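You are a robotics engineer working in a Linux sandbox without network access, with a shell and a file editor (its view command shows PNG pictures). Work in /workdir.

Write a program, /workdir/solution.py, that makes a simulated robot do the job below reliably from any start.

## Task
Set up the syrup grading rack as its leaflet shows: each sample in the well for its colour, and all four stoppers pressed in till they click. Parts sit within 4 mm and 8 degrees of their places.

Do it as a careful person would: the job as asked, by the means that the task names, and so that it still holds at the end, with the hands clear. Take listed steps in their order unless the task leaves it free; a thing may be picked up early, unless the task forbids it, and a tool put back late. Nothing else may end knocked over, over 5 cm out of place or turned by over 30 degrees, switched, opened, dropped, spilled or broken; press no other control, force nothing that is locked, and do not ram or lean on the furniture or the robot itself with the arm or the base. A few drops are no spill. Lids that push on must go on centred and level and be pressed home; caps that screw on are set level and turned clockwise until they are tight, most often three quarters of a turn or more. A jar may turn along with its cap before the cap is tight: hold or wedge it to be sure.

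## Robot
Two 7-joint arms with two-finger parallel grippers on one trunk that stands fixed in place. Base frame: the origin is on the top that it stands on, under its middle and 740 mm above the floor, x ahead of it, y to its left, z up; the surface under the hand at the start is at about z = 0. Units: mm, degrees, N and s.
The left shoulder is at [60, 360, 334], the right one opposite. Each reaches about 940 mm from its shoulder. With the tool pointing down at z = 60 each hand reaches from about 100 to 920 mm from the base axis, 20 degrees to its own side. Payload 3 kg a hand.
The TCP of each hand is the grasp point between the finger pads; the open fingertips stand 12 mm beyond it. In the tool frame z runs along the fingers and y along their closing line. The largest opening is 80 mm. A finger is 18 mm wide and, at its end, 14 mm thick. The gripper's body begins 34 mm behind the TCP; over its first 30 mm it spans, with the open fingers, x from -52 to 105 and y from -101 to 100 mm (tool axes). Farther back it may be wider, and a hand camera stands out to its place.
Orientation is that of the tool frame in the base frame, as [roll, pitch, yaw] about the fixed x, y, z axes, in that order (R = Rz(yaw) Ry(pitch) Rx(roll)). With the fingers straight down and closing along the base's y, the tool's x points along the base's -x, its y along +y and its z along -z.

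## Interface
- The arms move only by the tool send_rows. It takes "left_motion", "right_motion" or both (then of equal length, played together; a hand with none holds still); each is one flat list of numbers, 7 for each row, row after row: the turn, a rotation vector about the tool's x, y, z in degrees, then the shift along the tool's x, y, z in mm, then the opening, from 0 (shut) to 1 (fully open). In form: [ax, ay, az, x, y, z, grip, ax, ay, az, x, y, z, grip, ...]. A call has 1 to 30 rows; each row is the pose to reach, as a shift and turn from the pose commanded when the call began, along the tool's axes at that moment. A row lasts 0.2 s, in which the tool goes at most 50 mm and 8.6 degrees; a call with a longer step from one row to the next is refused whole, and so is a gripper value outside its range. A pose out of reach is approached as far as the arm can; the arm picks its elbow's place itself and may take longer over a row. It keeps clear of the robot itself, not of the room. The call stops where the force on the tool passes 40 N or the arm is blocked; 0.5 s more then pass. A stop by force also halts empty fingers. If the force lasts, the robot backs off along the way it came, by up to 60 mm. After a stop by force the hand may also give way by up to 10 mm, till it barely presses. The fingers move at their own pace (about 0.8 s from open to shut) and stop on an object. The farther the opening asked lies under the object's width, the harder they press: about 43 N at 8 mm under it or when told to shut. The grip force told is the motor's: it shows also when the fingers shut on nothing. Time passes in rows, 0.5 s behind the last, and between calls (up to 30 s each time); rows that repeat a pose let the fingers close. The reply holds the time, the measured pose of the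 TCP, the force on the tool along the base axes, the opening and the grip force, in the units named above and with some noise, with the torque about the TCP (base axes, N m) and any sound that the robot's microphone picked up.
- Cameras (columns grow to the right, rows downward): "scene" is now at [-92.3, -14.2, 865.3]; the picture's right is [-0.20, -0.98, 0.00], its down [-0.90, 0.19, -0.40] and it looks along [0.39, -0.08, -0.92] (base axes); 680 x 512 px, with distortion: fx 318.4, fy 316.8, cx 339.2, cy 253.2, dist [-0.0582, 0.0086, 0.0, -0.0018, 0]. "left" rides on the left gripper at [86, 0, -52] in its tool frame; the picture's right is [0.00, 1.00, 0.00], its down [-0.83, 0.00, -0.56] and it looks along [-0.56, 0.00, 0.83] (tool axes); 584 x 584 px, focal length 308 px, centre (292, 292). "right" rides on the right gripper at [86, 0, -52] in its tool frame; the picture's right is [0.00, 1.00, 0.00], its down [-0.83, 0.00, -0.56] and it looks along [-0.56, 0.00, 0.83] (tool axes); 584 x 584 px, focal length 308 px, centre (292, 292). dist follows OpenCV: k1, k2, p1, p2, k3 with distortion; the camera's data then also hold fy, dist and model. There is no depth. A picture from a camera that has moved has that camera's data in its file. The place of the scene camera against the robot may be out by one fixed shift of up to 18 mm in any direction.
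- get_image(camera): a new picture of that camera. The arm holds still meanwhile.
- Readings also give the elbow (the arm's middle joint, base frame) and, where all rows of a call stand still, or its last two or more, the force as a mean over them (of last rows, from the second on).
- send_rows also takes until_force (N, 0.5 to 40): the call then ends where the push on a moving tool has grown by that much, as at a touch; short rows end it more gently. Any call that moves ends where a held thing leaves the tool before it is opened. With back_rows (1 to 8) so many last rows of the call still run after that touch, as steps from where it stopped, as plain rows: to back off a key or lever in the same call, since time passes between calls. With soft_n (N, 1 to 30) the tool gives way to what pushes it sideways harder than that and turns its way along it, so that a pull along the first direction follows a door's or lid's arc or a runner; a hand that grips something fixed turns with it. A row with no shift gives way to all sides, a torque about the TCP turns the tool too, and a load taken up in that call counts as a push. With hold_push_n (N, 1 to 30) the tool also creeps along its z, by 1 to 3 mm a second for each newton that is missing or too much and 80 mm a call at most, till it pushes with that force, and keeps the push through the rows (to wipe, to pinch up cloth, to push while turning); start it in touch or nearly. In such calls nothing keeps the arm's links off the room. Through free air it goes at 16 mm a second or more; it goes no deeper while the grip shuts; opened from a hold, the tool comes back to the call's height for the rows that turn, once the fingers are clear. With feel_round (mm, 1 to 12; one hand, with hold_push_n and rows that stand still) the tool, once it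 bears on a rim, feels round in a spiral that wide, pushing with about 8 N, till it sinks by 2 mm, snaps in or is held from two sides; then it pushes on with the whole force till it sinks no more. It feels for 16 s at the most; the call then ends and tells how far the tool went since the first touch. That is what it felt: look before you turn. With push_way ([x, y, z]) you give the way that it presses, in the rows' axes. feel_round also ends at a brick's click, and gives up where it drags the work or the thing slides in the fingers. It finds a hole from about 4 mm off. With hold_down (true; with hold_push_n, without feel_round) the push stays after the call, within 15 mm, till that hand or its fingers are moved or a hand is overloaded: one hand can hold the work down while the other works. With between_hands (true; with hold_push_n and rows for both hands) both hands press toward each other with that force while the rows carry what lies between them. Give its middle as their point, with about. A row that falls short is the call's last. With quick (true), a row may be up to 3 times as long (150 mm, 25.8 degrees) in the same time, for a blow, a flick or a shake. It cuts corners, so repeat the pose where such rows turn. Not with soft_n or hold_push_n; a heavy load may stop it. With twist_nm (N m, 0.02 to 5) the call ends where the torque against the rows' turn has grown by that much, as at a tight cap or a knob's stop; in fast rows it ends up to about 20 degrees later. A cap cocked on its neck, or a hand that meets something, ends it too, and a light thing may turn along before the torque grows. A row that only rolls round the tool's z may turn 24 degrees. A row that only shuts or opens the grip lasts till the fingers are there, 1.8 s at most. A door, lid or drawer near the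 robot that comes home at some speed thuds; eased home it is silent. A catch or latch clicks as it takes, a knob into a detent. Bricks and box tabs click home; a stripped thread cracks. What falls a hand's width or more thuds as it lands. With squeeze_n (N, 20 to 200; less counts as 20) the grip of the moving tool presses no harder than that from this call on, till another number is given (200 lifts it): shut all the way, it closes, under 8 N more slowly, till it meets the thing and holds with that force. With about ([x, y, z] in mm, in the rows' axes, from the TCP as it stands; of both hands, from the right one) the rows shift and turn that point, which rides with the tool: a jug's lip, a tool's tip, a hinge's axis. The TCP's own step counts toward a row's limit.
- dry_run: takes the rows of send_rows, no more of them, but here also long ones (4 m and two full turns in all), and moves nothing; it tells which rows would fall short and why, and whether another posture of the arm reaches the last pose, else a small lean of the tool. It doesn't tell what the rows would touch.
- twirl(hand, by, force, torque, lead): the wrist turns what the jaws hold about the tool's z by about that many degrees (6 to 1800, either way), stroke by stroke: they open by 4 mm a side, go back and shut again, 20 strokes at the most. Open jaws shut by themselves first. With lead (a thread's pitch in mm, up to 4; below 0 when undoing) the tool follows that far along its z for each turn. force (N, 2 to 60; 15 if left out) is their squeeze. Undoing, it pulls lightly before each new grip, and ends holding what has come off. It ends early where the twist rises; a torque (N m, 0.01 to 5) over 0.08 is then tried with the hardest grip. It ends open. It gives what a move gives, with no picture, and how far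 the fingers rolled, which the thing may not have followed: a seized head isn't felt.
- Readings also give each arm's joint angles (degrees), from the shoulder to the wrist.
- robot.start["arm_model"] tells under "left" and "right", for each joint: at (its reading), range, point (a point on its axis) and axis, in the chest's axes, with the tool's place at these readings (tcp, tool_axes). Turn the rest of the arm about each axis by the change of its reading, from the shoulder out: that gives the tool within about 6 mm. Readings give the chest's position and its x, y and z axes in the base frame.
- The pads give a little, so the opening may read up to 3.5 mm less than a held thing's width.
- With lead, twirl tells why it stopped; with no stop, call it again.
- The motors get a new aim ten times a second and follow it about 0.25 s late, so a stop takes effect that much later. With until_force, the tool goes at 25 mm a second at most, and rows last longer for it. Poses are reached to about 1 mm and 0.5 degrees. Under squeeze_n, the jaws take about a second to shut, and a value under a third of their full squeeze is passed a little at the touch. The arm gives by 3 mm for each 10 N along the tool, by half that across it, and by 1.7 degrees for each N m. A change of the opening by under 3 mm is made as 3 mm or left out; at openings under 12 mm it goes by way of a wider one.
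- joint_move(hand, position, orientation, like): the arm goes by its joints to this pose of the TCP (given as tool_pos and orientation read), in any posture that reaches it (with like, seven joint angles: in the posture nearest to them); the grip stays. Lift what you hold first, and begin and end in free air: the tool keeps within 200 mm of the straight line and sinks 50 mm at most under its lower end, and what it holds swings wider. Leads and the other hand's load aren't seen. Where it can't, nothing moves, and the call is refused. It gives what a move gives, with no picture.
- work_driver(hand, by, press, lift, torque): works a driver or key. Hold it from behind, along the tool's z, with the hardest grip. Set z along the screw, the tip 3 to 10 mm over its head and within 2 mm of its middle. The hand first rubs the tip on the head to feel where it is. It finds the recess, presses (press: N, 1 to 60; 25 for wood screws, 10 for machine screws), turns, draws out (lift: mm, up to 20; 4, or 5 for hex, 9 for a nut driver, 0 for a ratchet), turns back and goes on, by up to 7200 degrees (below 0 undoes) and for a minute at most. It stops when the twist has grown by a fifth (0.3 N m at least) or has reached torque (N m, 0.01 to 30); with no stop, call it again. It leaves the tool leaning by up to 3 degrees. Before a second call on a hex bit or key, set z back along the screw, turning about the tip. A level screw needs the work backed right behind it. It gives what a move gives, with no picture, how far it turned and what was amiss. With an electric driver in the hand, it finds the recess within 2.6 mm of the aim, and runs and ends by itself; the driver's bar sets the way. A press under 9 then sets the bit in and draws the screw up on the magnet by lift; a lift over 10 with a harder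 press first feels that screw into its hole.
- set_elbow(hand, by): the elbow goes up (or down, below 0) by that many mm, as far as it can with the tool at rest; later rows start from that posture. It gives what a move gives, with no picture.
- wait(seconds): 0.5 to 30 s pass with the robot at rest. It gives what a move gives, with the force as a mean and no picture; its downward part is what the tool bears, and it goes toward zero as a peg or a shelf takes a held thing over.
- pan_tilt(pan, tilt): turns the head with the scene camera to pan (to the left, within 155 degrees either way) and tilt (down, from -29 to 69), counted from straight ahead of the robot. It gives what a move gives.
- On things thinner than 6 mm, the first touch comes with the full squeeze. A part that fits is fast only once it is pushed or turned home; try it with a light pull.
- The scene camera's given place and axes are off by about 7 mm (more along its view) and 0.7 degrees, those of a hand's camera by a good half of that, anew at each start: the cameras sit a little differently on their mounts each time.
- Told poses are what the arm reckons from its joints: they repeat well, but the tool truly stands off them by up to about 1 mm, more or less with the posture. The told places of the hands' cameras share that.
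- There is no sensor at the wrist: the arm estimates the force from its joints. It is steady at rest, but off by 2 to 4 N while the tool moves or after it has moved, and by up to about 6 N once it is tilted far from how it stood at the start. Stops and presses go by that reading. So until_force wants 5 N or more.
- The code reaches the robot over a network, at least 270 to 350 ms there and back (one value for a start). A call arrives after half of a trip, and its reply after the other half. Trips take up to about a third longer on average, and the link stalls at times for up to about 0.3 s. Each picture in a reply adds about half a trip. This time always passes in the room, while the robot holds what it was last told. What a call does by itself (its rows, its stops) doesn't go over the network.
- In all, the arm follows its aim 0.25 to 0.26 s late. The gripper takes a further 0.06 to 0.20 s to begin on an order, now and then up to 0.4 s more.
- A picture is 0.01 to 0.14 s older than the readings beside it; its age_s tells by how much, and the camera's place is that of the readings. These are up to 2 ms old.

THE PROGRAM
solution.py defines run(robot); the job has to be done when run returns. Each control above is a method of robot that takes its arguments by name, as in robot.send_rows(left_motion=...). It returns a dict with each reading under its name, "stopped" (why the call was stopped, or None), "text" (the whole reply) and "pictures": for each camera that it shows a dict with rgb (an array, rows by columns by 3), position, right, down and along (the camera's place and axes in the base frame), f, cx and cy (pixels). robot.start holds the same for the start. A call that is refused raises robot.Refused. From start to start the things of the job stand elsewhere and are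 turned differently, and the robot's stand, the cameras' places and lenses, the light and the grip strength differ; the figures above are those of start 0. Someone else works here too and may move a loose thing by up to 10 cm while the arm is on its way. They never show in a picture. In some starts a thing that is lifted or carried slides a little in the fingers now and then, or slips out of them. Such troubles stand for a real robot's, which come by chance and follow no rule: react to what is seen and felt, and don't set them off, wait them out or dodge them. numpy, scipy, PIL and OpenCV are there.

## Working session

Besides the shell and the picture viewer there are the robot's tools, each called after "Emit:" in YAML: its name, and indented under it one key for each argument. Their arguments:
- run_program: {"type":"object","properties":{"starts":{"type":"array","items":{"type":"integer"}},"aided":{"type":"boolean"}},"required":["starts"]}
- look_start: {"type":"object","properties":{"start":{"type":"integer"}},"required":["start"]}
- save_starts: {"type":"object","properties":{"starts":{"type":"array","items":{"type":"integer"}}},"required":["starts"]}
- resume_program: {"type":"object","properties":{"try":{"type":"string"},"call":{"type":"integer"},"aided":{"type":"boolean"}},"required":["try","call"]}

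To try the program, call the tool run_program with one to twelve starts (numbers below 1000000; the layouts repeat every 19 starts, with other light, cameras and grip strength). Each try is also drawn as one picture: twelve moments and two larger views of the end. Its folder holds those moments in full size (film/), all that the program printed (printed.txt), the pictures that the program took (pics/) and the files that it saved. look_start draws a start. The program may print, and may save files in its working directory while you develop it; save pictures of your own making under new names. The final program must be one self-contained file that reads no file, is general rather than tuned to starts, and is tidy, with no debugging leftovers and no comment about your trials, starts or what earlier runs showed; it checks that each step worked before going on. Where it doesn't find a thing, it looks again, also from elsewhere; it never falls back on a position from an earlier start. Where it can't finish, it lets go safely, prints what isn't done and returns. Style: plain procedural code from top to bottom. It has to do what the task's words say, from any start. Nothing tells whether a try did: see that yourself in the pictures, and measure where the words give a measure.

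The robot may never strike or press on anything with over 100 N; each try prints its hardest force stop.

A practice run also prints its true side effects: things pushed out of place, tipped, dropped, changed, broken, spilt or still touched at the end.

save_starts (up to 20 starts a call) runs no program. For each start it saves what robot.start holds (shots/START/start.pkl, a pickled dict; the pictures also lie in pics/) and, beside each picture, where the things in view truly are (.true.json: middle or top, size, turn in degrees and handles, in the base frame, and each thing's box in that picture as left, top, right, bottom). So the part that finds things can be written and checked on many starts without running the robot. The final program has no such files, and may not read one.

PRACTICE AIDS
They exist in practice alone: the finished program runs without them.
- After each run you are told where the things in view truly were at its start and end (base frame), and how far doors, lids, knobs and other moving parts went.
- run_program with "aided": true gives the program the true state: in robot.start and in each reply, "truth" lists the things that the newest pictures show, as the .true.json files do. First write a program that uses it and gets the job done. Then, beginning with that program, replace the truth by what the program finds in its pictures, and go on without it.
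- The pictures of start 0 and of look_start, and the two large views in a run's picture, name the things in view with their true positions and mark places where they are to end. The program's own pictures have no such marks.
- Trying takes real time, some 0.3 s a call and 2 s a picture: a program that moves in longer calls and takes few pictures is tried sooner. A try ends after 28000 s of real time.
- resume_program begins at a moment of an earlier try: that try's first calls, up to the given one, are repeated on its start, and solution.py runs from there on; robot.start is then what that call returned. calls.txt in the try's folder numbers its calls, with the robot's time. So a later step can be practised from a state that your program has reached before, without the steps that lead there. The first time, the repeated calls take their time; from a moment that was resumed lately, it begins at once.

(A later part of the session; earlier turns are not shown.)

```bash
cd /workdir; cat src/60_plan.py src/70_stock.py
```

```text
# ---------------------------------------------------------------- planning a transfer

LEANS = (0.0, 12.0, -12.0, 22.0, -20.0, 33.0, -28.0, 44.0, 51.0)
HOPELESS = 380.0  # the cost from which a plan isn't worth trying


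def tips_below(lean):
    """How far the fingers' lowest corners are under the TCP."""
    return 12 * np.cos(np.radians(lean)) + 9.5 * abs(np.sin(np.radians(lean)))


def tilt_of(thing):
    return np.degrees(np.arccos(np.clip(thing.axes[2, 2], -1, 1)))


def grasps_for(thing, search):
    """Ways to take a thing: (tool pose, width between the fingers, how far they sweep it sideways, cost).

    The search is "coarse", "fine" for tight corners, or "sweep" for a thing that the hand can't centre on.
    """
    up, yaw, fallen = thing.axes[:, 2], bearing(thing.axes[:, 0]), 15 < tilt_of(thing) < 168
    any_way = np.arange(0.0, 360.0, {"coarse": 15.0, "fine": 5.0, "sweep": 7.5}[search])
    if fallen and search != "sweep":
        any_way = bearing(up) + np.array([0.0, 180.0])
    # Each hold: headings, a point on the thing's axis, how far the fingertips reach under it, width and cost.
    holds = {"sample": [(yaw + np.arange(4) * 90.0, 45.0, 10.0, 30.0, 0.0),
                        (yaw + np.arange(4) * 90.0, 45.0, 2.0, 30.0, 6.0), (any_way, 68.0, 6.0, 19.2, 22.0)],
             "stopper": [(any_way, 0.0, 5.5, 23.0, 0.0)] + [(any_way, 0.0, 2.5, 23.0, 6.0)] * (search != "sweep"),
             "hydrometer": [(any_way, 108.0, 10.0, 7.4, 0.0)],
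             "plate": [(yaw + np.arange(2) * 180.0, 80.0, under, 4.0, 26.0 - under) for under in (26.0, 16.0, 4.0)]
             }[thing.kind]
    if fallen and thing.kind == "sample":
        holds = [(any_way, along, under, 30.0, 7.0 - under) for along in (32.0, 38.0) for under in (7.0, 2.0)]
        holds += [(any_way + 90, SAMPLE_TOP / 2, under, SAMPLE_TOP, 17.0 - under) for under in (7.0, 2.0)]
    if fallen and thing.kind == "hydrometer":
        holds = [(any_way, along, 4.0, 7.4, abs(108 - along) / 3) for along in (120.0, 108.0, 96.0, 84.0, 73.0)]
        holds += [(any_way, along, 5.0, 16.0, 25.0) for along in (50.0, 34.0, 18.0)]
    leans = {"coarse": LEANS, "fine": np.arange(-36.0, 60.0, 3.0), "sweep": np.arange(-30.0, 55.0, 5.0)}[search]
    grasps = []
    for headings, along, under, width, cost in holds:
        point = thing.origin + along * up
        tips = max(3.0, point[2] - under - 3 * (1 - up[2] ** 2))
        for heading, lean, aside in product(headings, leans, (-23, -12, 0, 12, 23) if search == "sweep" else (0,)):
            spot = point + (7 if search == "coarse" else 9) * np.sin(np.radians(lean)) * way(heading)
            spot = spot + aside * way(heading + 90)
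            pose = tool_pose([*spot[:2], tips + tips_below(lean)], heading, lean)
            grasps.append((pose, width, abs(aside), cost + abs(aside)))
    return grasps


def hold_of(thing, pose):
    """Where a thing lies in the tool's frame once the fingers have centred it at a pose."""
    axes = tool_axes(*pose[3:])
    origin = axes.T @ (thing.origin - pose[:3]) - [0, axes[:, 1] @ (middle_of(thing) - pose[:3]), 0]
    return Record(thing=thing, origin=origin, axes=axes.T @ thing.axes, taken_at=pose)


def by_its_ends(hold):
    return hold.thing.kind == "sample" and abs(hold.axes[1, 2]) > 0.5


def upright_lean(hold):
    return np.degrees(np.arctan2(hold.axes[0, 2], -hold.axes[2, 2]))


def at_home(job, kind, well):
    return next((thing for thing in job.things if thing.home and (thing.kind, thing.well) == (kind, well)), None)


def seat_of(job, kind, well):
    """Where a thing's origin is once it sits in the rack."""
    bottle = at_home(job, "sample", well)
    if kind == "stopper" and bottle:
        return bottle.origin + (SAMPLE_TOP + CAP_HALF) * bottle.axes[:, 2]
    spot = {"hydrometer": HOLE, "plate": SLOT}.get(kind) or WELLS[well]
    return job.rack.axes @ np.r_[spot, RACK_FLOOR] + job.rack.origin


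def settings_in_rack(job, hold):
    """Tool poses that set what is held into its seat, each with a cost."""
    thing, lean = hold.thing, upright_lean(hold)
    if not -44 < lean < 63 or by_its_ends(hold):
        return []
    step = {"sample": 90, "plate": 180}.get(thing.kind, 30)
    yaw = bearing(job.rack.axes[:, 0]) - (bearing(tool_axes(0, lean) @ hold.axes[:, 0]) if step > 30 else 0)
    seat = seat_of(job, thing.kind, thing.well)
    return [(tool_pose(seat - tool_axes(heading, lean) @ hold.origin, heading, lean), 0.0)
            for heading in yaw + np.arange(0, 360, step)]


def settings_on_table(job, hold):
    """Tool poses that put what is held on a bare place, as nearly upright as the hand allows, each with a cost.

    What can't be stood up like this, and has no rest halfway as a stopper has, is laid with its top toward free room.
    """
    upright, kind, settings = upright_lean(hold), hold.thing.kind, []
    lean = np.clip(upright, -24.0, 50.0) if kind == "stopper" else np.clip(upright, -40.0, 63.0)
    cost = 0.9 * max(60.0, abs(upright - lean)) - 30
    flat = by_its_ends(hold) or kind != "stopper" and abs(upright - lean) > 4
    if flat:
        lean, cost = hold.taken_at[4] if by_its_ends(hold) else upright - np.copysign(90.0, upright), 100.0
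    cloud = (CLOUDS[kind] @ hold.axes.T + hold.origin) @ tool_axes(0, lean).T
    height = max(TRAY_FLOOR + 1 - cloud[:, 2].min(), tips_below(lean) + 3)
    for spot, open_to in job.bare:
        for heading in open_to - bearing(tool_axes(0, lean) @ hold.axes[:, 2]) if flat else range(0, 360, 60):
            place = spot - turn("z", heading) @ cloud.mean(0)
            settings.append((tool_pose([*place[:2], height], heading, lean), cost))
    return settings


def pose_cost(pose, opening, points):
    """What speaks against a pose at a thing: little room round the hand, and lean."""
    gap = gap_at(hand_boxes(opening), pose, points)
    return np.inf if gap < 1.5 else 60 / gap + 0.2 * abs(pose[4]) + 0.004 * pose[4] ** 2


def posture_cost(arm, joints):
    """What speaks against a posture: joints near their ends, a stretched arm, and an elbow near the mast."""
    if joints is None:
        return np.inf
    hinges = forward(arm, joints)[2]
    off_mast = length(np.linspace(hinges[3], hinges[4], 9)[:, :2]).min()
    return 40 / spare_range(arm, joints) + max(0.0, 75 - joints[3]) * 0.2 + max(0.0, 148 - off_mast) * 1.5


def near_points(points, place, radius=260.0):
    return points[length(points[:, :2] - place[:2]) < radius]


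def repeat_cost(job, arm, pose):
    """Grasps like ones that were tried before come last."""
    cost = 0.0
    for other_arm, other in job.tried:
        if other_arm is arm:
            apart = length(np.r_[(other[:3] - pose[:3]) / 14, wrap(other[3] - pose[3]) / 20, (other[4] - pose[4]) / 8])
            cost += 100 / (1 + 6 * apart ** 2) + 6 * (length(other[:3] - pose[:3]) < 40)
    return cost


def picks_for(job, arm, thing, grasps):
    """The best ways for an arm to take a thing, in order."""
    points, rough, picks = near_points(obstacles(job, arm, thing), thing.origin), [], []
    for pose, width, aside, extra in grasps:
        axes = tool_axes(*pose[3:])
        if box_gap(GUARD, pose[:3], axes, job.body, -np.inf) > 1 \
                and box_gap(hand_boxes(0)[6:], pose[:3], axes, cloud_of(thing)) > 3:
            openings = [(min(80.0, width + 2 * aside + play), 60 / play) for play in (18.0, 9.0)]
            cost, opening = min((pose_cost(pose, opening, points) + cramped, opening) for opening, cramped in openings)
            rough.append(Record(arm=arm, grasp=headings_for(arm, pose), width=width, opening=opening,
                                hold=hold_of(thing, pose), cost=cost + extra + repeat_cost(job, arm, pose)))
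    for pick in sorted(rough, key=lambda pick: pick.cost):
        if np.isfinite(pick.cost) and len(picks) < 60:
            pick.joints = natural_joints(arm, pick.grasp)
            pick.cost += posture_cost(arm, pick.joints)
            picks += [pick] * (pick.joints is not None)
    return sorted(picks, key=lambda pick: pick.cost)


def ranked_settings(arm, pick, settings, points, known):
    """The poses to set a thing down that have room and lie in reach, with their costs, the best first."""
    ranked = []
    for pose, extra in settings:
        key = (arm.hand, pick.width, *pose.round())
        if key not in known:
            known[key] = pose_cost(pose, min(80.0, pick.width + 9), near_points(points, pose))
            if np.isfinite(known[key]):
                known[key] += posture_cost(arm, natural_joints(arm, pose))
        pose = headings_for(arm, pose)
        ranked.append((extra + known[key] + 0.02 * abs(pose[3] - pick.grasp[3]), pose))
    return sorted((entry for entry in ranked if np.isfinite(entry[0])), key=lambda entry: entry[0])


def way_out(job, plan, points):
    """The best way from a grasp to where the hand is free to rise: straight up, or on a slant out of a tight corner.

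    It has poses, the postures at their end and high over it, and a cost for coming near a joint's end or the robot.
    """
    arm, grasp, thing, ways = plan.arm, plan.grasp, plan.hold.thing, []
    points, boxes = near_points(points, grasp, 360.0), np.concatenate([hand_boxes(plan.opening), load_box(plan.hold)])
    room = min(gap_at(boxes[:-1], grasp, points), 9.0) - 1.0
    lifted = shifted(grasp, (18 if thing.kind == "stopper" else 45) * UP)
    slants = [far * way(grasp[3] + angle) for far in (11, 45, 95) for angle in (0, 180, 45, -45, 135, -135, 90, -90)]
    for slant in [np.zeros(3)] + slants:
        hover = shifted(lifted, slant + 32 * UP) if slant.any() else shifted(grasp, 55 * UP)
        slanted, upward = leg(lifted, hover, 14.0), leg(hover, at_height(hover, HIGH))
        poses = leg(grasp, lifted, 8.0) + slanted
        if all(out.cost > 6 for out in ways) \
                and all(gap_at(boxes[:-1], pose, points) > room for pose in poses + upward) \
                and all(gap_at(boxes, pose, points) > 2 for pose in slanted * bool(slant.any())):
            joints = posture_after(arm, plan.joints, poses, points)
            above = None if joints is None else posture_above(job, arm, hover, joints)
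            if above is not None:
                off_body = min(gap_at(boxes[:-1], pose, job.body) for pose in [hover] + upward[:4])
                cost = 8 * max(0.0, 8 - least_spare(arm, plan.joints, poses + upward[:4])) + max(0.0, 20 - off_body)
                ways.append(Record(poses=[grasp] + poses, joints=joints, above=above, cost=cost + length(slant) / 20))
    return min(ways, key=lambda out: out.cost, default=None)


def best_transfer(job, thing, settings_for, search, like=None):
    """The best plan for taking a thing and setting it down that the arm's model can follow, or None.

    Like an earlier plan, it keeps to that one's arm and about to its grasp.
    """
    plans, known, ways, points = [], {}, {}, {arm.hand: obstacles(job, arm, thing) for arm in job.arms}
    grasps = [grasp for grasp in grasps_for(thing, search) if like is None
              or abs(wrap(grasp[0][3] - like.grasp[3])) < 16 and abs(grasp[0][4] - like.grasp[4]) < 7]
    for arm in job.arms if like is None else [like.arm]:
        picks = picks_for(job, arm, thing, [grasp for grasp in grasps if settings_for(job, hold_of(thing, grasp[0]))])
        for pick in picks[:40]:
            for cost, pose in ranked_settings(arm, pick, settings_for(job, pick.hold), points[arm.hand], known)[:3]:
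                plans.append(Record(**{**vars(pick), "cost": pick.cost + cost}, setting=pose, settings_for=settings_for,
                                    search=search, out=None))
    while plans:
        plans.sort(key=lambda plan: -plan.cost)
        plan = plans.pop()
        if id(plan.hold) not in ways:
            ways[id(plan.hold)] = way_out(job, plan, points[plan.arm.hand])
        out = ways[id(plan.hold)]
        if out is not None and plan.out is None:
            plan.out, plan.above, plan.cost = out.poses, out.above, plan.cost + out.cost
            plans.append(plan)
        elif out is not None:
            boxes = np.concatenate([hand_boxes(max(plan.width, 30.0)), load_box(plan.hold)])
            plan.carry, _ = find_route(plan.arm, out.joints, plan.out[-1], plan.setting, points[plan.arm.hand], boxes)
            if plan.carry is not None:
                return plan
    return None


def cheapest_plan(job, thing):
    """A plan straight into the rack if there is a good one, else one that puts the thing where it is easier to take.

    Returns its cost and the plan, which is None if there is none worth trying.
    """
    options = [(settings_in_rack, "coarse", 0.0), (settings_in_rack, "fine", 0.0)]
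    if thing.kind == "stopper":
        options += [(settings_on_table, "coarse", 40.0), (settings_on_table, "sweep", 50.0)]
    elif thing.kind != "plate":
        options += [(settings_on_table, "fine", 10.0 if tilt_of(thing) > 15 else 60.0)]
    least, best = HOPELESS, None
    for settings_for, search, extra in options:
        plan = best_transfer(job, thing, settings_for, search) if least > 70 + extra else None
        if plan is not None and plan.cost + extra < least:
            least, best = plan.cost + extra, plan
    return least, best


def plan_for(job, thing):
    """The cheapest plan for a thing, or one that first puts aside a loose neighbour that is much in the way."""
    cost, plan = cheapest_plan(job, thing)
    apart = {"sample": 170, "hydrometer": 170, "stopper": 70}
    neighbours = [other for other in job.things if other is not thing and not other.in_rack and cost > 160
                  and length(other.origin - thing.origin) < apart.get(other.kind, 0)]
    for other in sorted(neighbours, key=lambda other: length(other.origin - thing.origin)):
        without = Record(**{**vars(job), "things": [rest for rest in job.things if rest is not other]})
        if cheapest_plan(without, thing)[0] < cost - 40:
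            aside = best_transfer(job, other, settings_on_table, "coarse")
            if aside is not None and aside.cost < HOPELESS / 2:
                return aside
    if plan is None:
        raise Setback(f"neither hand gets at the {thing.kind} at {thing.origin.round()}")
    return plan

# ---------------------------------------------------------------- taking stock

# The left hand's poses for pictures of the table. The right hand mirrors them.
STATIONS = np.array([tool_pose((x, y, 322), 0, lean)
                     for x, y, lean in ((343, 380, 20), (430, 250, 20), (330, 250, 32), (343, 120, 20))])
SHIFTS = [(25, -60, -40, -25, -4, 0), (-10, 60, -20, 30, 6, 0), (50, -20, -50, 0, -14, 0)]  # for more looks
COUNTS = {"plate": 1, "sample": 4, "hydrometer": 1, "stopper": 4}
HUES = np.array([(0.14, 0.41), (0.33, 0.17), (0.11, 0.01), (0.0, 0.0)])  # yellow, orange, red-brown, black


def pictures_from(job, arm, poses):
    views = []
    for pose in poses:
        try:
            bring_hand(job, arm, pose)
            views.append(look(job, arm))
        except Setback as setback:
            print("a view is left out:", setback)
    return views


def survey(job, shift=0):
    """Pictures of the whole table from both hands."""
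    return [view for arm in sorted(job.arms, key=lambda arm: arm.parked)
            for view in pictures_from(job, arm, (STATIONS + shift) * [1.0, arm.side, 1, arm.side, 1, 1])]


def rack_at(pose):
    return new_thing("rack", pose[:3], turn("z", pose[3]))


def with_rack(job, rack, thing):
    """The origin and the axes that a thing in the rack has with the rack at another pose."""
    change = rack.axes @ job.rack.axes.T
    return change @ (thing.origin - job.rack.origin) + rack.origin, change @ thing.axes


def fit_rack(job, guess, views, reaches=(5, 3, 2, 1.2)):
    others = [new_thing(thing.kind, *with_rack(job, guess, thing)) if thing.in_rack else thing
              for thing in job.things if thing is not job.rack]
    return fit(guess, sights_of(guess, views, others), [4, 4, 0.01, 0.01, 0.01, 2], reaches)


def move_rack(job, rack):
    for thing in job.things:
        if thing.in_rack:
            thing.origin, thing.axes = with_rack(job, rack, thing)
    job.rack.origin, job.rack.axes = rack.origin * [1, 1, 0], turn("z", bearing(rack.axes[:, 0]))


def spot_rack_in(views, yaws):
    """Each picture's best match of the rack anywhere on the table, the surest first."""
    spotted = [spot_rack(view, np.r_[330.0, view.eye[1]], np.array([190, 300]), yaws) for view in views]
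    return sorted(spotted, key=lambda entry: -entry[0])


def find_rack_again(job, views):
    """Updates the rack's pose if it has clearly moved, with a wider search if it isn't near where it was."""
    unmoved, fits = fit_rack(job, job.rack, views, ()), [fit_rack(job, job.rack, views)]
    if max(unmoved.score, fits[0].score) < 0.42:
        yaws = bearing(job.rack.axes[:, 0]) + np.arange(-45.0, 46.0, 3.0)
        for (_, pose), along in product(spot_rack_in(views, yaws)[:4], range(-36, 37, 9)):
            fits.append(fit_rack(job, rack_at(pose + np.r_[along * way(pose[3]), 0]), views))
    if best_of(fits).score > unmoved.score + 0.12:
        move_rack(job, best_of(fits))


def get_bearings(job, shift):
    """Finds the rack and calibrates both hand cameras on it. Returns the pictures of the table."""
    views = survey(job, shift)
    score, pose = (spot_rack_in(views, np.arange(0.0, 360.0, 4.0)) or [(0.0, None)])[0]
    if score < 0.7:
        raise Setback("the rack isn't in sight")
    job.rack = rack_at(pose)
    job.things = [job.rack] + find("leaflet", views, [job.rack])[:1]
    for arm in sorted(job.arms, key=lambda arm: arm.parked):
        out = pose[:3] - arm.shoulder
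        spot = arm.shoulder + unit(out) * max(length(out), 380.0) + 190 * UP
        close = pictures_from(job, arm, [tool_pose(spot, bearing(out) + angle) for angle in (-80, 0, 80)])
        pose = calibrate(arm, close + [view for view in views if view.arm is arm], pose)
    move_rack(job, rack_at(pose))
    return views


def fit_in_rack(job, thing, views):
    """A thing at its seat: all the way down, unless the pictures clearly show it caught higher up."""
    seat = new_thing(thing.kind, seat_of(job, thing.kind, thing.well), job.rack.axes)
    sights = sights_of(seat, views, [other for other in job.things if other is not thing and other is not job.rack])
    # Each state: shift along the rack, height, tilt along the rack, and lean across it.
    states = [(0, 0, 0, 0), (0, 12, 0, 0), (0, 24, 0, 0)]
    spreads = {"sample": ([1, 1, 0.01, 0.01, 0.01, 2], [1, 1, 5, 0.01, 0.01, 2]),
               "plate": ([1, 0.5, 0.01, 1.5, 0.3, 0.3], [5, 0.5, 1, 2, 0.7, 0.3])
               }.get(thing.kind, ([1, 1, 0.01, 2, 2, 0.01], [2, 2, 5, 5, 5, 0.01]))
    if thing.kind == "stopper":
        states = [(0, 0, 0, 0), (0, 9, 0, 0), (0, 0.5, 180, 0),
                  (0, 5, 30, 0), (0, 5, 0, 30), (0, 5, -30, 0), (0, 5, 0, -30)]
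    if thing.kind == "plate":
        states = [(shift, 12 * abs(np.sign(shift)), -7 * np.sign(shift), lean)
                  for shift in (0, 6, -6, 15, -15, 26, -26) for lean in (-3, 0, 3)]
    fits = []
    for shift, height, tilt, lean in states:
        guess = new_thing(seat.kind, seat.origin + seat.axes @ [shift, 0, height], seat.axes @ turn("xy", (lean, tilt)))
        found = fit(guess, sights, spreads[bool(height)], (4, 2.5, 1.2), floor=RACK_TOP + 1)
        fits.append((found.score - 0.08 * bool(height), found))
    return max(fits, key=lambda entry: entry[0])[1]


def check_seat(job, thing, views):
    """Notes if a thing that was put into the rack is home. Tells if it is there at all."""
    found = fit_in_rack(job, thing, views)
    off = found.origin - seat_of(job, thing.kind, thing.well)
    thing.home = found.score > 0.3 and abs(off[2]) < 3.5 and length(off) < 5 and tilt_of(found) < 7 and thing.pressed
    thing.origin, thing.axes = found.origin - off[2] * thing.home * UP, found.axes
    return found.score > 0.3


def assign_wells(job, bottles, views):
    """Gives each loose sample the well for its colour."""
    hues = np.array([hue_of(bottle, sights_of(bottle, views, job.things)) for bottle in bottles]).reshape(-1, 2)
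    taken = [thing.well for thing in job.things if thing.kind == "sample" and thing.in_rack]
    wells = min(permutations(set(range(4)) - set(taken), len(bottles)),
                key=lambda wells: ((hues - job.hues[list(wells)]) ** 2).sum())
    for bottle, well, hue in zip(bottles, wells, hues):
        bottle.well = well
        if len(bottles) == 4:
            job.hues[well] = hue


def clutter_in(views):
    """Points on what is green in all pictures, and so no part of the job."""
    grid, cues, points = plan_grid(AREA[0], AREA[1] + [0, 100], 10.0), [greenness(view) for view in views], []
    for height in range(15, 125, 20):
        values = np.array([laid_out(view, cue, [], grid + height * UP) for view, cue in zip(views, cues)])
        points.append(grid[(np.nansum(values, 0) > 1.9) & (np.nansum(1 - values, 0) < 0.5)] + height * UP)
    return np.vstack(points)


def open_bearings(job, spot, points):
    """The bearings from a place toward which a hand can lean far over."""
    def open_for(pose):
        return gap_at(hand_boxes(48.0), pose, points) > 7 \
            and min(posture_cost(arm, natural_joints(arm, pose)) for arm in job.arms) < 8

    return np.array([toward for toward in range(0, 360, 20)
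                     if any(open_for(tool_pose(spot + 20 * (UP + way(toward)), toward + half_turn, lean))
                            for half_turn, lean in ((0, 48), (180, -29)))], float)


def bare_places(job, views):
    """A few places in easy reach with nothing but plain wood round them, each with its open bearings."""
    grid, disc = plan_grid((180, -480), (440, 480), 3.0), length(plan_grid((-39, -39), (39, 39), 3.0)) < 39
    flats = [laid_out(view, np.log(view.rgb[..., 1] + 10), [], grid) for view in views]
    edges = [mean_over(np.minimum(np.hypot(*np.gradient(flat)), 0.1) ** 2, disc) for flat in flats]
    rough = (np.nansum(edges, 0) + 0.001) / (np.isfinite(edges).sum(0) + 0.1)
    points = np.vstack([cloud_of(thing) for thing in job.things] + [job.body, job.clutter])
    spots = [spot for _, spot in peaks_of(-rough, grid, 10, 50)]
    spots.sort(key=lambda spot: -min(120.0, length(points[:, :2] - spot[:2]).min()))
    return [(spot, open_bearings(job, spot, points)) for spot in spots[:5]]


def surest(job, found):
    """The finds that are good enough to go by, the best first. Places where a close look showed nothing count less."""
    for thing in found:
        thing.score -= 0.1 * sum(length(thing.origin - place) < 8 for place in job.doubted)
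    return sorted((thing for thing in found if thing.score > 0.33), key=lambda thing: -thing.score)


def strays(job, kind, views):
    """Things of a kind that have fallen into seats which are thought to be empty."""
    filled, found = [(thing.kind, thing.well) for thing in job.things if thing.in_rack], []
    for well in range(COUNTS[kind]):
        if (kind, well) not in filled and (kind != "stopper" or ("sample", well) in filled):
            found.append(fit_in_rack(job, Record(kind=kind, well=well), views))
            found[-1].well = well
    return [thing for thing in found if thing.score > 0.42]


def find_loose(job, kind, views):
    """The things of a kind that aren't known to be in the rack. Odd places are searched if some are missing."""
    missing = COUNTS[kind] - sum(thing.kind == kind for thing in job.things)
    found = surest(job, find(kind, views, job.things))[:missing] if missing else []
    sure = [thing for thing in found if thing.score > 0.47]
    if len(sure) < missing:
        fallen = find_fallen(kind, views, job.things + sure) if kind in ("sample", "hydrometer") else []
        fallen += find_toppled_plate(views, job.things) if kind == "plate" else []
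        found = distinct(found + surest(job, fallen + strays(job, kind, views)))[:missing]
    return found


def tray_under(loose):
    """The tray that holds the plate and the hydrometer, if both still stand in it."""
    for plate, hydrometer in product(loose["plate"], loose["hydrometer"]):
        offset = (plate.origin - hydrometer.origin) * [1, 1, 0]
        if abs(length(offset) - 65) < 6 and tilt_of(hydrometer) < 15:
            toward = bearing(plate.axes[:, 1] * (plate.axes[:, 1] @ offset))
            return [new_thing("tray", hydrometer.origin * [1, 1, 0], turn("z", toward - 90))]
    return []


def take_stock(job, views):
    """Works out from pictures of the table where everything is. Tells if all was found."""
    find_rack_again(job, views)
    trays = [thing for thing in job.things if thing.kind == "tray"]
    job.things = [job.rack] + [thing for thing in job.things if thing.in_rack]
    job.things = [thing for thing in job.things if thing is job.rack or check_seat(job, thing, views)]
    job.things += [leaflet for leaflet in find("leaflet", views, job.things)[:1] if leaflet.score > 0.25]
    job.clutter, loose = clutter_in(views), {}
    for kind in COUNTS:
        loose[kind] = find_loose(job, kind, views)
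        job.things += loose[kind]
    assign_wells(job, loose["sample"], views)
    for thing in sum(loose.values(), []):
        at_seat = length(thing.origin - seat_of(job, thing.kind, thing.well)) < 30
        if at_seat and (thing.kind == "stopper" or tilt_of(thing) < 15):
            thing.in_rack, thing.pressed = True, thing.kind != "stopper"
            check_seat(job, thing, views)
    job.things += trays or tray_under(loose)
    job.bare = bare_places(job, views)
    return all(sum(thing.kind == kind for thing in job.things) == count for kind, count in COUNTS.items())


def look_round(job, views=None):
    """Takes stock, with more pictures from elsewhere if something is missing."""
    views = views or survey(job)
    if len(views) < 4 or not take_stock(job, views):
        views = survey(job, next(job.elsewhere)) + views
        if views:
            take_stock(job, views)
```

```bash
cd /workdir; cat src/55_find.py src/40_views.py src/50_rack.py
```

```text
# ---------------------------------------------------------------- finding the loose things

AREA = np.array([(30.0, -640.0), (560.0, 640.0)])


def paleness(view):
    """0 on wood, up to 1 on what is white or grey."""
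    blue = np.log((view.rgb[..., 2] + 8) / (view.rgb[..., 0] + 8))
    return np.clip((blue - np.percentile(blue[::8, ::8], 25) - 0.15) / 0.5, 0, 1).astype(np.float32)


def darkness(view):
    """0 on wood and its shadows, up to 1 on what is dark brown or black."""
    red = np.log(view.rgb[..., 0] + 10)
    return np.clip((cv2.morphologyEx(red, cv2.MORPH_CLOSE, np.ones((61, 61), np.uint8)) - red - 0.15) / 0.4, 0, 1)


def redness(view):
    """0 on wood, above 0 on the dark red of a stopper's cap."""
    red = np.log(view.rgb + 10) @ np.float32(DARK_RED)
    return red - np.median(red[::8, ::8])


def greenness(view):
    return (view.rgb[..., 1] > 1.05 * np.maximum(view.rgb[..., 0], view.rgb[..., 2])).astype(np.float32)


def laid_out(view, image, things, grid, above=0.0):
    """An image laid out on a grid of points; NaN where it shows the hand, or one of the things above a height."""
    free, pixels = free_pixels(view).copy(), project(view, grid)
    for thing in things:
        blot_thing(free, view, thing, above)
    values = values_at(image, pixels)
    values[values_at(free, pixels) == 0] = np.nan
    return values


def agreed(values):
    """The mean over the pictures (the first axis) that show a place, held down where they are few."""
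    return np.nansum(values, 0) / (np.isfinite(values).sum(0) + 1.0)


def mean_over(image, pattern):
    """The mean of an image under a pattern round each place; NaN where much of that is hidden."""
    pattern = (pattern / np.abs(pattern).sum()).astype(np.float32)
    share = cv2.filter2D(np.isfinite(image).astype(np.float32), -1, np.abs(pattern), borderType=cv2.BORDER_CONSTANT)
    total = cv2.filter2D(np.nan_to_num(image), -1, pattern, borderType=cv2.BORDER_CONSTANT)
    return np.where(share > 0.6, total / np.maximum(share, 0.6), np.nan)


def roundness(colours, ring, offsets):
    """How well the edges round each place follow a ring."""
    down, across = np.gradient(np.sqrt(colours + 30), axis=(0, 1))
    strength = (across ** 2 + down ** 2).sum(-1) + 0.15 ** 2
    angle = 2 * np.radians(bearing(offsets))
    return (mean_over((across ** 2 - down ** 2).sum(-1) / strength, ring * np.cos(angle))
            + mean_over(2 * (across * down).sum(-1) / strength, ring * np.sin(angle))) * 2 / np.pi


def peaks_of(scores, grid, count, apart):
    """The places of the highest scores, some mm apart: (score, place)."""
    scores, peaks = np.nan_to_num(scores, nan=-1.0), []
    for _ in range(count):
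        index = np.unravel_index(scores.argmax(), scores.shape)
        peaks.append((scores[index], grid[index]))
        scores[length(grid - grid[index]) < apart] = -np.inf
    return peaks


def round_spots(views, things, cue, heights, radius, count):
    """Places at one of these heights with a ring of edges of this radius and much of a cue just inside it."""
    pitch = 1.5
    grid, offsets = plan_grid(*AREA, pitch), plan_grid((-18, -18), (18, 18), pitch)
    ring, band = abs(length(offsets) - radius) < 2, abs(length(offsets) - radius + 2) < 1.5
    rings, cues = [], []
    for view in views:
        image = np.dstack([view.rgb, cue(view)])
        flats = [laid_out(view, image, things, grid + height * UP, height * (cue is darkness)) for height in heights]
        rings.append([roundness(flat[..., :3], ring, offsets) for flat in flats])
        cues.append([mean_over(flat[..., 3], band) for flat in flats])
    scores = agreed(np.array(rings)) * (agreed(np.array(cues)) + 0.1)
    grid[..., 2] = np.array(heights)[scores.argmax(0)]
    return peaks_of(scores.max(0), grid, count, 19)


def planes_of(cue, views, things, grid, heights):
    """How much of a cue the pictures agree each place has, at each of these heights."""
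    cues = [(view, cue(view), things) for view in views]
    return [agreed(np.array([laid_out(*entry, grid + height * UP) for entry in cues])).astype(np.float32)
            for height in heights]


def strip_spots(views, things, height, yaws, half, near, far, beside):
    """Poses of a long pale strip at a height, from near to far in its own y, with wood at its ends and beside it."""
    grid = plan_grid(*AREA, 2.0)
    plane, scores = planes_of(paleness, views, things, grid, [height])[0], []
    for yaw in yaws:
        x, y, _ = np.moveaxis(plan_grid((-half - 30,) * 2, (half + 30,) * 2, 2.0) @ turn("z", yaw), -1, 0)
        strip = (y >= near) & (y <= far)
        inside, ends = strip & (abs(x) < half), strip & (abs(abs(x) - half - 14) < 10)
        sides = (abs(x) < half) & (np.abs(y[..., None] - beside).min(-1) < 4)
        pattern = inside / inside.sum() - 0.3 * ends / ends.sum() - 0.7 * sides / sides.sum()
        scores.append(cv2.filter2D(plane, -1, pattern.astype(np.float32), borderType=cv2.BORDER_CONSTANT))
    grid[..., 2] = np.array(yaws)[np.argmax(scores, 0)]
    return [(spot * [1, 1, 0], turn("z", spot[2])) for _, spot in peaks_of(np.max(scores, 0), grid, 4, 12)]


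def rod_spots(views, things):
    """Places with a thin pale upright rod."""
    grid, radius = plan_grid(*AREA, 2.0), length(plan_grid((-14, -14), (14, 14), 2.0))
    plane = np.mean(planes_of(paleness, views, things, grid, np.arange(45.0, 130.0, 20.0)), 0)
    scores = mean_over(plane, radius < 3.5) - mean_over(plane, abs(radius - 12) < 2)
    return [spot for _, spot in peaks_of(scores, grid, 4, 15)]


def small_spots(cue, views, things, heights, count):
    """Places at one of these heights that have more of a cue than what lies round them."""
    grid, radius = plan_grid(*AREA, 2.0), length(plan_grid((-20, -20), (20, 20), 2.0))
    scores = np.array([mean_over(plane, radius < 7) - mean_over(plane, abs(radius - 18) < 2)
                       for plane in planes_of(cue, views, things, grid, heights)])
    grid[..., 2] = np.array(heights)[scores.argmax(0)]
    return [spot for _, spot in peaks_of(scores.max(0), grid, count, 19)]


def first_guesses(kind, views, things):
    """Poses that things of a kind may have."""
    if kind == "leaflet":
        poses = strip_spots(views, things, 0.0, np.arange(-120.0, -59.0, 2.0), 210, 2, 16, [-9])
        return [new_thing(kind, spot, axes) for spot, axes in poses]
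    if kind == "plate":
        poses = strip_spots(views, things, 92.0, np.arange(0.0, 180.0, 3.0), 100, -2.5, 2.5, [-12, 12])
        return [new_thing(kind, spot + 3 * UP, axes) for spot, axes in poses]
    if kind == "hydrometer":
        return [new_thing(kind, spot + 3 * UP) for spot in rod_spots(views, things)]
    if kind == "sample":
        spots = round_spots(views, things, paleness, [SAMPLE_TOP, SAMPLE_TOP + TRAY_FLOOR], 9.0, 8)
        return [new_thing(kind, spot - SAMPLE_TOP * UP, turn("z", yaw)) for _, spot in spots for yaw in (0, 30, 60)]
    spots = [spot for _, spot in round_spots(views, things, darkness, [15.0, 22.0], 12.0, 7)]
    spots += [spot for spot in small_spots(redness, views, things, [11.0, 20.0], 5)
              if length((spots - spot)[:, :2]).min() > 4]
    return [new_thing(kind, spot) for spot in spots]


# How far a thing may be off a guess: shifts and turns along its own axes.
SPREADS = {"leaflet": [15, 15, 0.01, 0.01, 0.01, 3], "plate": [6, 6, 4, 3, 0.01, 4],
           "hydrometer": [5, 5, 4, 2, 2, 0.01], "sample": [3, 3, 3, 0.01, 0.01, 20],
           "stopper": [3, 3, 4, 0.01, 0.01, 0.01]}
FALLEN_SPREAD = [5, 5, 5, 8, 8, 12]


def best_of(fits):
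    return max(fits, key=lambda found: found.score)


def tipped(toward, tilt):
    return turn("z", toward) @ turn("y", tilt)


def resting(kind, middle, tilt, toward):
    """A thing tipped toward a bearing that rests on the table or a tray with its middle over a place."""
    thing = new_thing(kind, np.zeros(3), tipped(toward, tilt))
    lowest = np.vstack(parts_of(thing))[:, 2].min()
    thing.origin = (middle - middle_of(thing)) * [1, 1, 0] + (TRAY_FLOOR / 2 - lowest) * UP
    return thing


def fit_stopper(near, sights, nudged=0):
    """A stopper near another, upright or lying in whichever way suits the pictures best.

    So many of the best fits are nudged and fitted again.
    """
    def tried(axes, origin, turns):
        found = fit(new_thing("stopper", origin, axes), sights, [4, 4, 4, turns, turns, 0.01], (3, 2, 1.2))
        return found.score - 0.03 * (turns > 1), found

    fits = [tried(near.axes, near.origin, 12)]
    for tilt, toward in [(0, 0), (180, 0), *product((60, 90, 135), range(0, 360, 24 if nudged else 40))]:
        guess = resting("stopper", near.origin, tilt, toward)
        fits.append(tried(guess.axes, np.r_[near.origin[:2], guess.origin[2]], 12 if tilt % 180 else 0.01))
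    for _, found in sorted(fits, key=lambda entry: -entry[0])[:nudged]:
        fits += [tried(found.axes @ spin(13 * way(angle)), found.origin, 12) for angle in range(0, 360, 60)]
    return max(fits, key=lambda entry: entry[0])[1]


def fit_fallen(near, sights):
    """A sample or the hydrometer that lies about as given, rolled and shifted as suits the pictures best."""
    rolls = (0, 30, 60) if near.kind == "sample" else (0,)
    guesses = [new_thing(near.kind, near.origin + shift * near.axes[:, 2], near.axes @ turn("z", roll))
               for shift, roll in product((0, -7, 7), rolls)]
    return best_of(fit(guess, sights, FALLEN_SPREAD, (5, 3, 2, 1.2)) for guess in guesses)


def distinct(fits):
    """The fits that are the best at their place, the surest first."""
    found = []
    for thing in sorted(fits, key=lambda thing: -thing.score):
        if all(length(middle_of(thing) - middle_of(other)) > 19 for other in found):
            found.append(thing)
    return found


def find(kind, views, things):
    """Things of a kind that the pictures show apart from the known ones, the surest first."""
    fits, reaches = [], (4, 2.5, 1.5) if kind in ("sample", "hydrometer") else (10, 5, 3)
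    for guess in first_guesses(kind, views, things):
        sights = sights_of(guess, views, things)
        fits.append(fit_stopper(guess, sights) if kind == "stopper" else fit(guess, sights, SPREADS[kind], reaches))
    return distinct(fits)


def find_fallen(kind, views, things):
    """Samples or a hydrometer that have fallen over, the surest first."""
    pale, fits = [thing for thing in things if thing.kind != "rack"], []
    if kind == "sample":
        necks = small_spots(paleness, views, pale, [15.0, 24.0, 34.0, 55.0], 6)
        spots = [(spot, 66.0, np.arange(0.0, 360.0, 20.0)) for spot in necks]
    else:
        spots = [(spot + height * UP, 60.0, bearing(axes[:, 0]) + np.array([0.0, 180.0])) for height in (10.0, 30.0)
                 for spot, axes in strip_spots(views, pale, height, np.arange(0.0, 180.0, 4.0), 58, -4, 4, [-15, 15])]
    for spot, along, bearings in spots:
        guesses = [new_thing(kind, spot - along * way(toward), tipped(toward, 90)) for toward in bearings]
        sights = sights_of(new_thing("stopper", spot), views, things)
        rough = best_of(fit(guess, sights, FALLEN_SPREAD, (7, 4, 2.5)) for guess in guesses)
        sights = plain_sights(rough, views, things, 0.55)
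        fits += [fit_fallen(rough, sights)] if len(sights) > 1 else []
    return distinct([found for found in fits if cloud_of(found)[:, 2].min() > -6])


def find_toppled_plate(views, things):
    """The plate where it lies or leans on something, the surest fit first."""
    pale, fits = [thing for thing in things if thing.kind != "rack"], []
    for spot, axes in strip_spots(views, pale, 22.0, np.arange(0.0, 180.0, 5.0), 100, -25, 25, [-60, 60]):
        for lean in (90, 60, -60, 30, -30):
            guess = new_thing("plate", spot + 10 * UP - 45 * (axes @ turn("x", lean))[:, 2] * [1, 1, 0],
                              axes @ turn("x", lean))
            rough = fit(guess, sights_of(guess, views, pale), [20] * 6, (24, 16, 10, 6))
            fits.append(fit(rough, sights_of(rough, views, things), [5] * 6, (4, 2.5, 1.5)))
    return distinct(fits)


def hue_of(bottle, sights):
    """The hue of a sample as logarithms of red over green and green over blue, without glints.

    It is taken at the shoulder, which tints the glass. A fallen one shows only its side, where the colour is fuller.
    """
    height, strength = (53.0, 1.0) if bottle.axes[2, 2] > 0.8 else (28.0, 0.35)
    normals = way(np.arange(0.0, 360.0, 10.0)) @ bottle.axes.T
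    points, hues = bottle.origin + 13 * normals + height * bottle.axes[:, 2], [np.zeros((0, 2))]
    for view, free in sights:
        pixels = project(view, points)
        shown = (values_at(free, pixels) > 0) & (normals @ unit(view.eye - points.mean(0)) > -0.15)
        colours = values_at(view.rgb, pixels)[shown]
        hues.append(-np.diff(np.log(colours[colours.min(1) < 190] + 10), axis=1))
    hues = np.vstack(hues)
    return strength * np.median(hues, 0) if len(hues) else np.zeros(2)

# ---------------------------------------------------------------- pictures

def camera_of(picture):
    axes = np.array([picture["right"], picture["down"], picture["along"]], float).T
    return np.array(picture["position"], float), Rotation.from_matrix(axes).as_matrix()


def view_of(picture, arm, place, axes, opening):
    """A hand camera's picture, with the tool's pose when it was taken."""
    eye, camera = camera_of(picture)
    rgb = cv2.GaussianBlur(np.asarray(picture["rgb"], np.float32), (0, 0), 0.7)
    view = Record(arm=arm, told=(eye, camera), focal=float(picture["f"]), rgb=rgb, place=place, tool=axes,
                  opening=opening, centre=np.array([picture["cx"], picture["cy"]]) - 0.5)
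    aim(view, arm.mount)
    return view


def aim(view, mount):
    """Sets the camera's true place and axes from the error of its mount."""
    eye, camera = view.told
    view.eye, view.axes, view.free = eye + camera @ mount[:3], camera @ spin(mount[3:]), None


def look(job, arm):
    picture = job.robot.get_image(camera=arm.hand)["pictures"][arm.hand]
    return view_of(picture, arm, *tool_now(job, arm), width_now(job, arm))


def project(view, points):
    local = (points - view.eye) @ view.axes
    return view.focal * local[..., :2] / np.maximum(local[..., 2:], 3.0) + view.centre


def values_at(image, pixels):
    """Values of an image at pixels in an array of any shape; 0 outside it."""
    flat = pixels.reshape(-1, 2).astype(np.float32)
    padded = np.vstack([flat, np.zeros((-len(flat) % 1024, 2), np.float32)]).reshape(-1, 1024, 2)
    values = cv2.remap(image, padded, None, cv2.INTER_LINEAR)
    return values.reshape((-1,) + image.shape[2:])[:len(flat)].reshape(pixels.shape[:-1] + image.shape[2:])


def blot(mask, view, vertices, margin):
    """Clears the pixels of a mask that a convex body covers."""
    hull = cv2.convexHull(np.clip(project(view, vertices), -4000, 4000).round().astype(np.int32))
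    cv2.fillConvexPoly(mask, hull, 0)
    cv2.polylines(mask, [hull], True, 0, 2 * margin + 1)


def free_pixels(view):
    """1 where the hand doesn't hide the room."""
    if view.free is None:
        view.free = np.pad(np.ones(np.subtract(view.rgb.shape[:2], 4), np.uint8), 2)
        for box in hand_boxes(view.opening)[:7]:
            blot(view.free, view, corners(*box) @ view.tool.T + view.place, 3 if view.arm.mount.any() else 16)
    return view.free


def plan_grid(low, high, pitch):
    """Points of a level grid, x along the columns."""
    xs, ys = (np.arange(a, b + 0.01, pitch) for a, b in zip(low, high))
    return np.stack([*np.meshgrid(xs, ys), np.zeros((len(ys), len(xs)))], -1)


def from_above(view, image, points):
    """An image laid out on a grid of points, and where it is valid."""
    pixels = project(view, points)
    return values_at(image, pixels), values_at(free_pixels(view), pixels) > 0


def find_edges(view, marks, reach, free):
    """The strongest edge within reach pixels across each mark: its pixel, normal and contrast, and if it's in sight."""
    pixels = project(view, marks[:, :3])
    along = unit(project(view, marks[:, :3] + 0.5 * marks[:, 3:6]) - pixels)
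    normals, steps = along[:, ::-1] * [1, -1], np.arange(-reach - 1, reach + 1.1, 0.5)
    line = pixels[:, None] + normals[:, None] * steps[:, None]
    colours = sum(values_at(view.rgb, line + shift * along[:, None]) for shift in (-1, 0, 1)) / 3
    slope = length(colours[:, 2:] - colours[:, :-2]) / np.sqrt(colours[:, 1:-1].mean(-1) + 30)
    before, here, after = slope[:, :-2], slope[:, 1:-1], slope[:, 2:]
    peaks = here * (here >= before) * (here > after) / (1 + (steps[2:-2] / reach) ** 2)
    index, best = np.arange(len(marks)), peaks.argmax(1)
    before, here, after = before[index, best], here[index, best], after[index, best]
    offsets = steps[2:-2][best] + 0.25 * np.clip((before - after) / np.minimum(before - 2 * here + after, -1e-6), -1, 1)
    visible = (values_at(free, pixels) > 0) & ((marks[:, :3] - view.eye) @ view.axes[:, 2] > 20)
    return pixels + normals * offsets[:, None], normals, here * (peaks[index, best] > 0), visible


def solve(misfit, state, start, spread, scale, rounds=3):
    """Lessens errors in pixels, heeding those over the scale less, with a state that is expected near its start."""
    for _ in range(rounds):
        errors = misfit(state)
        slopes = np.array([misfit(state + step) - errors for step in 0.01 * np.eye(len(state))]) / 0.01
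        weighted = slopes / (1 + (errors / scale) ** 2)
        state = state - np.linalg.solve(weighted @ slopes.T + np.diag(spread ** -2.0),
                                        weighted @ errors + (state - start) / spread ** 2)
    return state

# ---------------------------------------------------------------- finding the rack, and the cameras' mounts

def rack_pattern(yaw, pitch):
    """The rack's top as a pattern: 1 in its openings, below 0 on the wood between them."""
    x, y, _ = np.moveaxis(plan_grid((-144, -144), (144, 144), pitch) @ turn("z", yaw), -1, 0)
    dark = (abs(x - SLOT[0]) < SLOT_HALF[0]) & (abs(y - SLOT[1]) < SLOT_HALF[1])
    dark |= np.hypot(x - HOLE[0], y - HOLE[1]) < HOLE_RADIUS
    for well in WELLS:
        dark |= np.maximum(abs(x - well[0]), abs(y - well[1])) < WELL_HALF
    wood = (abs(x) < RACK_HALF[0] - 2) & (abs(y) < RACK_HALF[1] - 2) & ~dark
    return (dark / dark.sum() - wood / wood.sum()).astype(np.float32)


def spot_rack(view, middle, span, yaws):
    """The best match of the rack's pattern within a span round a place: (score, pose)."""
    pitch = 2.0
    grid = plan_grid(middle[:2] - span - 144, middle[:2] + span + 144, pitch)
    red, valid = from_above(view, np.log(view.rgb[..., 0] + 10), grid + RACK_TOP * UP)
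    around = cv2.morphologyEx(np.where(valid, red, 0), cv2.MORPH_CLOSE, np.ones((25, 25), np.uint8))
    dark = (np.clip((around - red - 0.15) / 0.3, 0, 1) * valid).astype(np.float32)
    best = (-1.0, None)
    for yaw in yaws:
        _, score, _, (column, row) = cv2.minMaxLoc(cv2.matchTemplate(dark, rack_pattern(yaw, pitch), cv2.TM_CCORR))
        best = max(best, (score, np.r_[grid[row + 72, column + 72], yaw]), key=lambda entry: entry[0])
    return best


def finger_marks(opening):
    """Edges of the black pads, in the tool's frame."""
    edges = [((8.8, 9.4, -3.5), (8.8, 9.4, 7.5)), ((-7, 8.6, -5.5), (7, 8.6, -5.5)),
             ((8.8, 3, 9.55), (8.8, 12, 9.55)), ((-8.8, 1.5, -5.55), (-8.8, 6.5, -5.55))]
    marks = np.vstack([line_marks(start, end, 6) for start, end in edges]) + [0, opening / 2, 0, 0, 0, 0]
    return np.vstack([marks, marks * [1, -1, 1, 1, -1, 1]])


def calibrate(arm, views, guess):
    """Fits the error of a hand camera's mount to its pictures of the rack and the fingers. Returns the rack's pose."""
    spotted = [(view, *spot_rack(view, guess, 24, guess[3] + np.arange(-4, 4.1, 1.0))) for view in views]
    outline = corners((-135, -40, RACK_TOP), (135, 40, RACK_TOP))[::2]
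    seen = [(view, project(view, placed(pose, outline))) for view, score, pose in spotted if score > 0.45]
    if len(seen) < 3:
        raise Setback(f"the {arm.hand} camera didn't see the rack often enough")
    # The state: the rack's pose, the mount's error, and the arm's own small error in each picture.
    start = np.r_[guess, np.zeros(6 + 6 * len(seen))]
    spread = np.r_[30, 30, 0.01, 10, 5, 5, 5, 0.4, 0.4, 0.4, np.tile([0.5, 0.5, 0.5, 0.08, 0.08, 0.08], len(seen))]

    def shown(state, index, marks, on_rack):
        view = seen[index][0]
        aim(view, state[4:10] + on_rack * state[10:].reshape(-1, 6)[index])
        return moved_marks(marks, *((turn("z", state[3]), state[:3]) if on_rack else (view.tool, view.place)))

    def corner_errors(state):
        marks = np.hstack([outline, outline])
        return np.concatenate([(project(view, shown(state, index, marks, True)[:, :3]) - pixels).ravel() / 3
                               for index, (view, pixels) in enumerate(seen)])

    def edge_errors(state):
        return np.concatenate([((project(seen[index][0], shown(state, index, marks, on_rack)[:, :3]) - pixels)
                                * normals).sum(1) for index, marks, on_rack, pixels, normals in edges])

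    state = solve(corner_errors, start, start, spread, 3.0, 5)
    for reach in (5.0, 3.0, 3.0, 2.0, 1.5):
        arm.mount, edges = state[4:10], []
        for (index, (view, _)), on_rack in product(enumerate(seen), (True, False) if reach < 5 else (True,)):
            marks = rack_marks() if on_rack else finger_marks(view.opening)
            pixels, normals, contrast, visible = find_edges(view, shown(state, index, marks, on_rack),
                                                            reach if on_rack else 2 * reach, free_pixels(view))
            good = (visible | (not on_rack)) & (contrast > 0.5)
            edges.append((index, marks[good], on_rack, pixels[good], normals[good]))
        state = solve(edge_errors, state, start, spread, reach / 3)
    errors = np.abs(edge_errors(state))
    if np.median(errors) > 0.7 or len(errors) < 400:
        raise Setback(f"the {arm.hand} camera's pictures of the rack don't agree")
    arm.mount = state[4:10]
    for view in views:
        aim(view, arm.mount)
    return state[:4]
```

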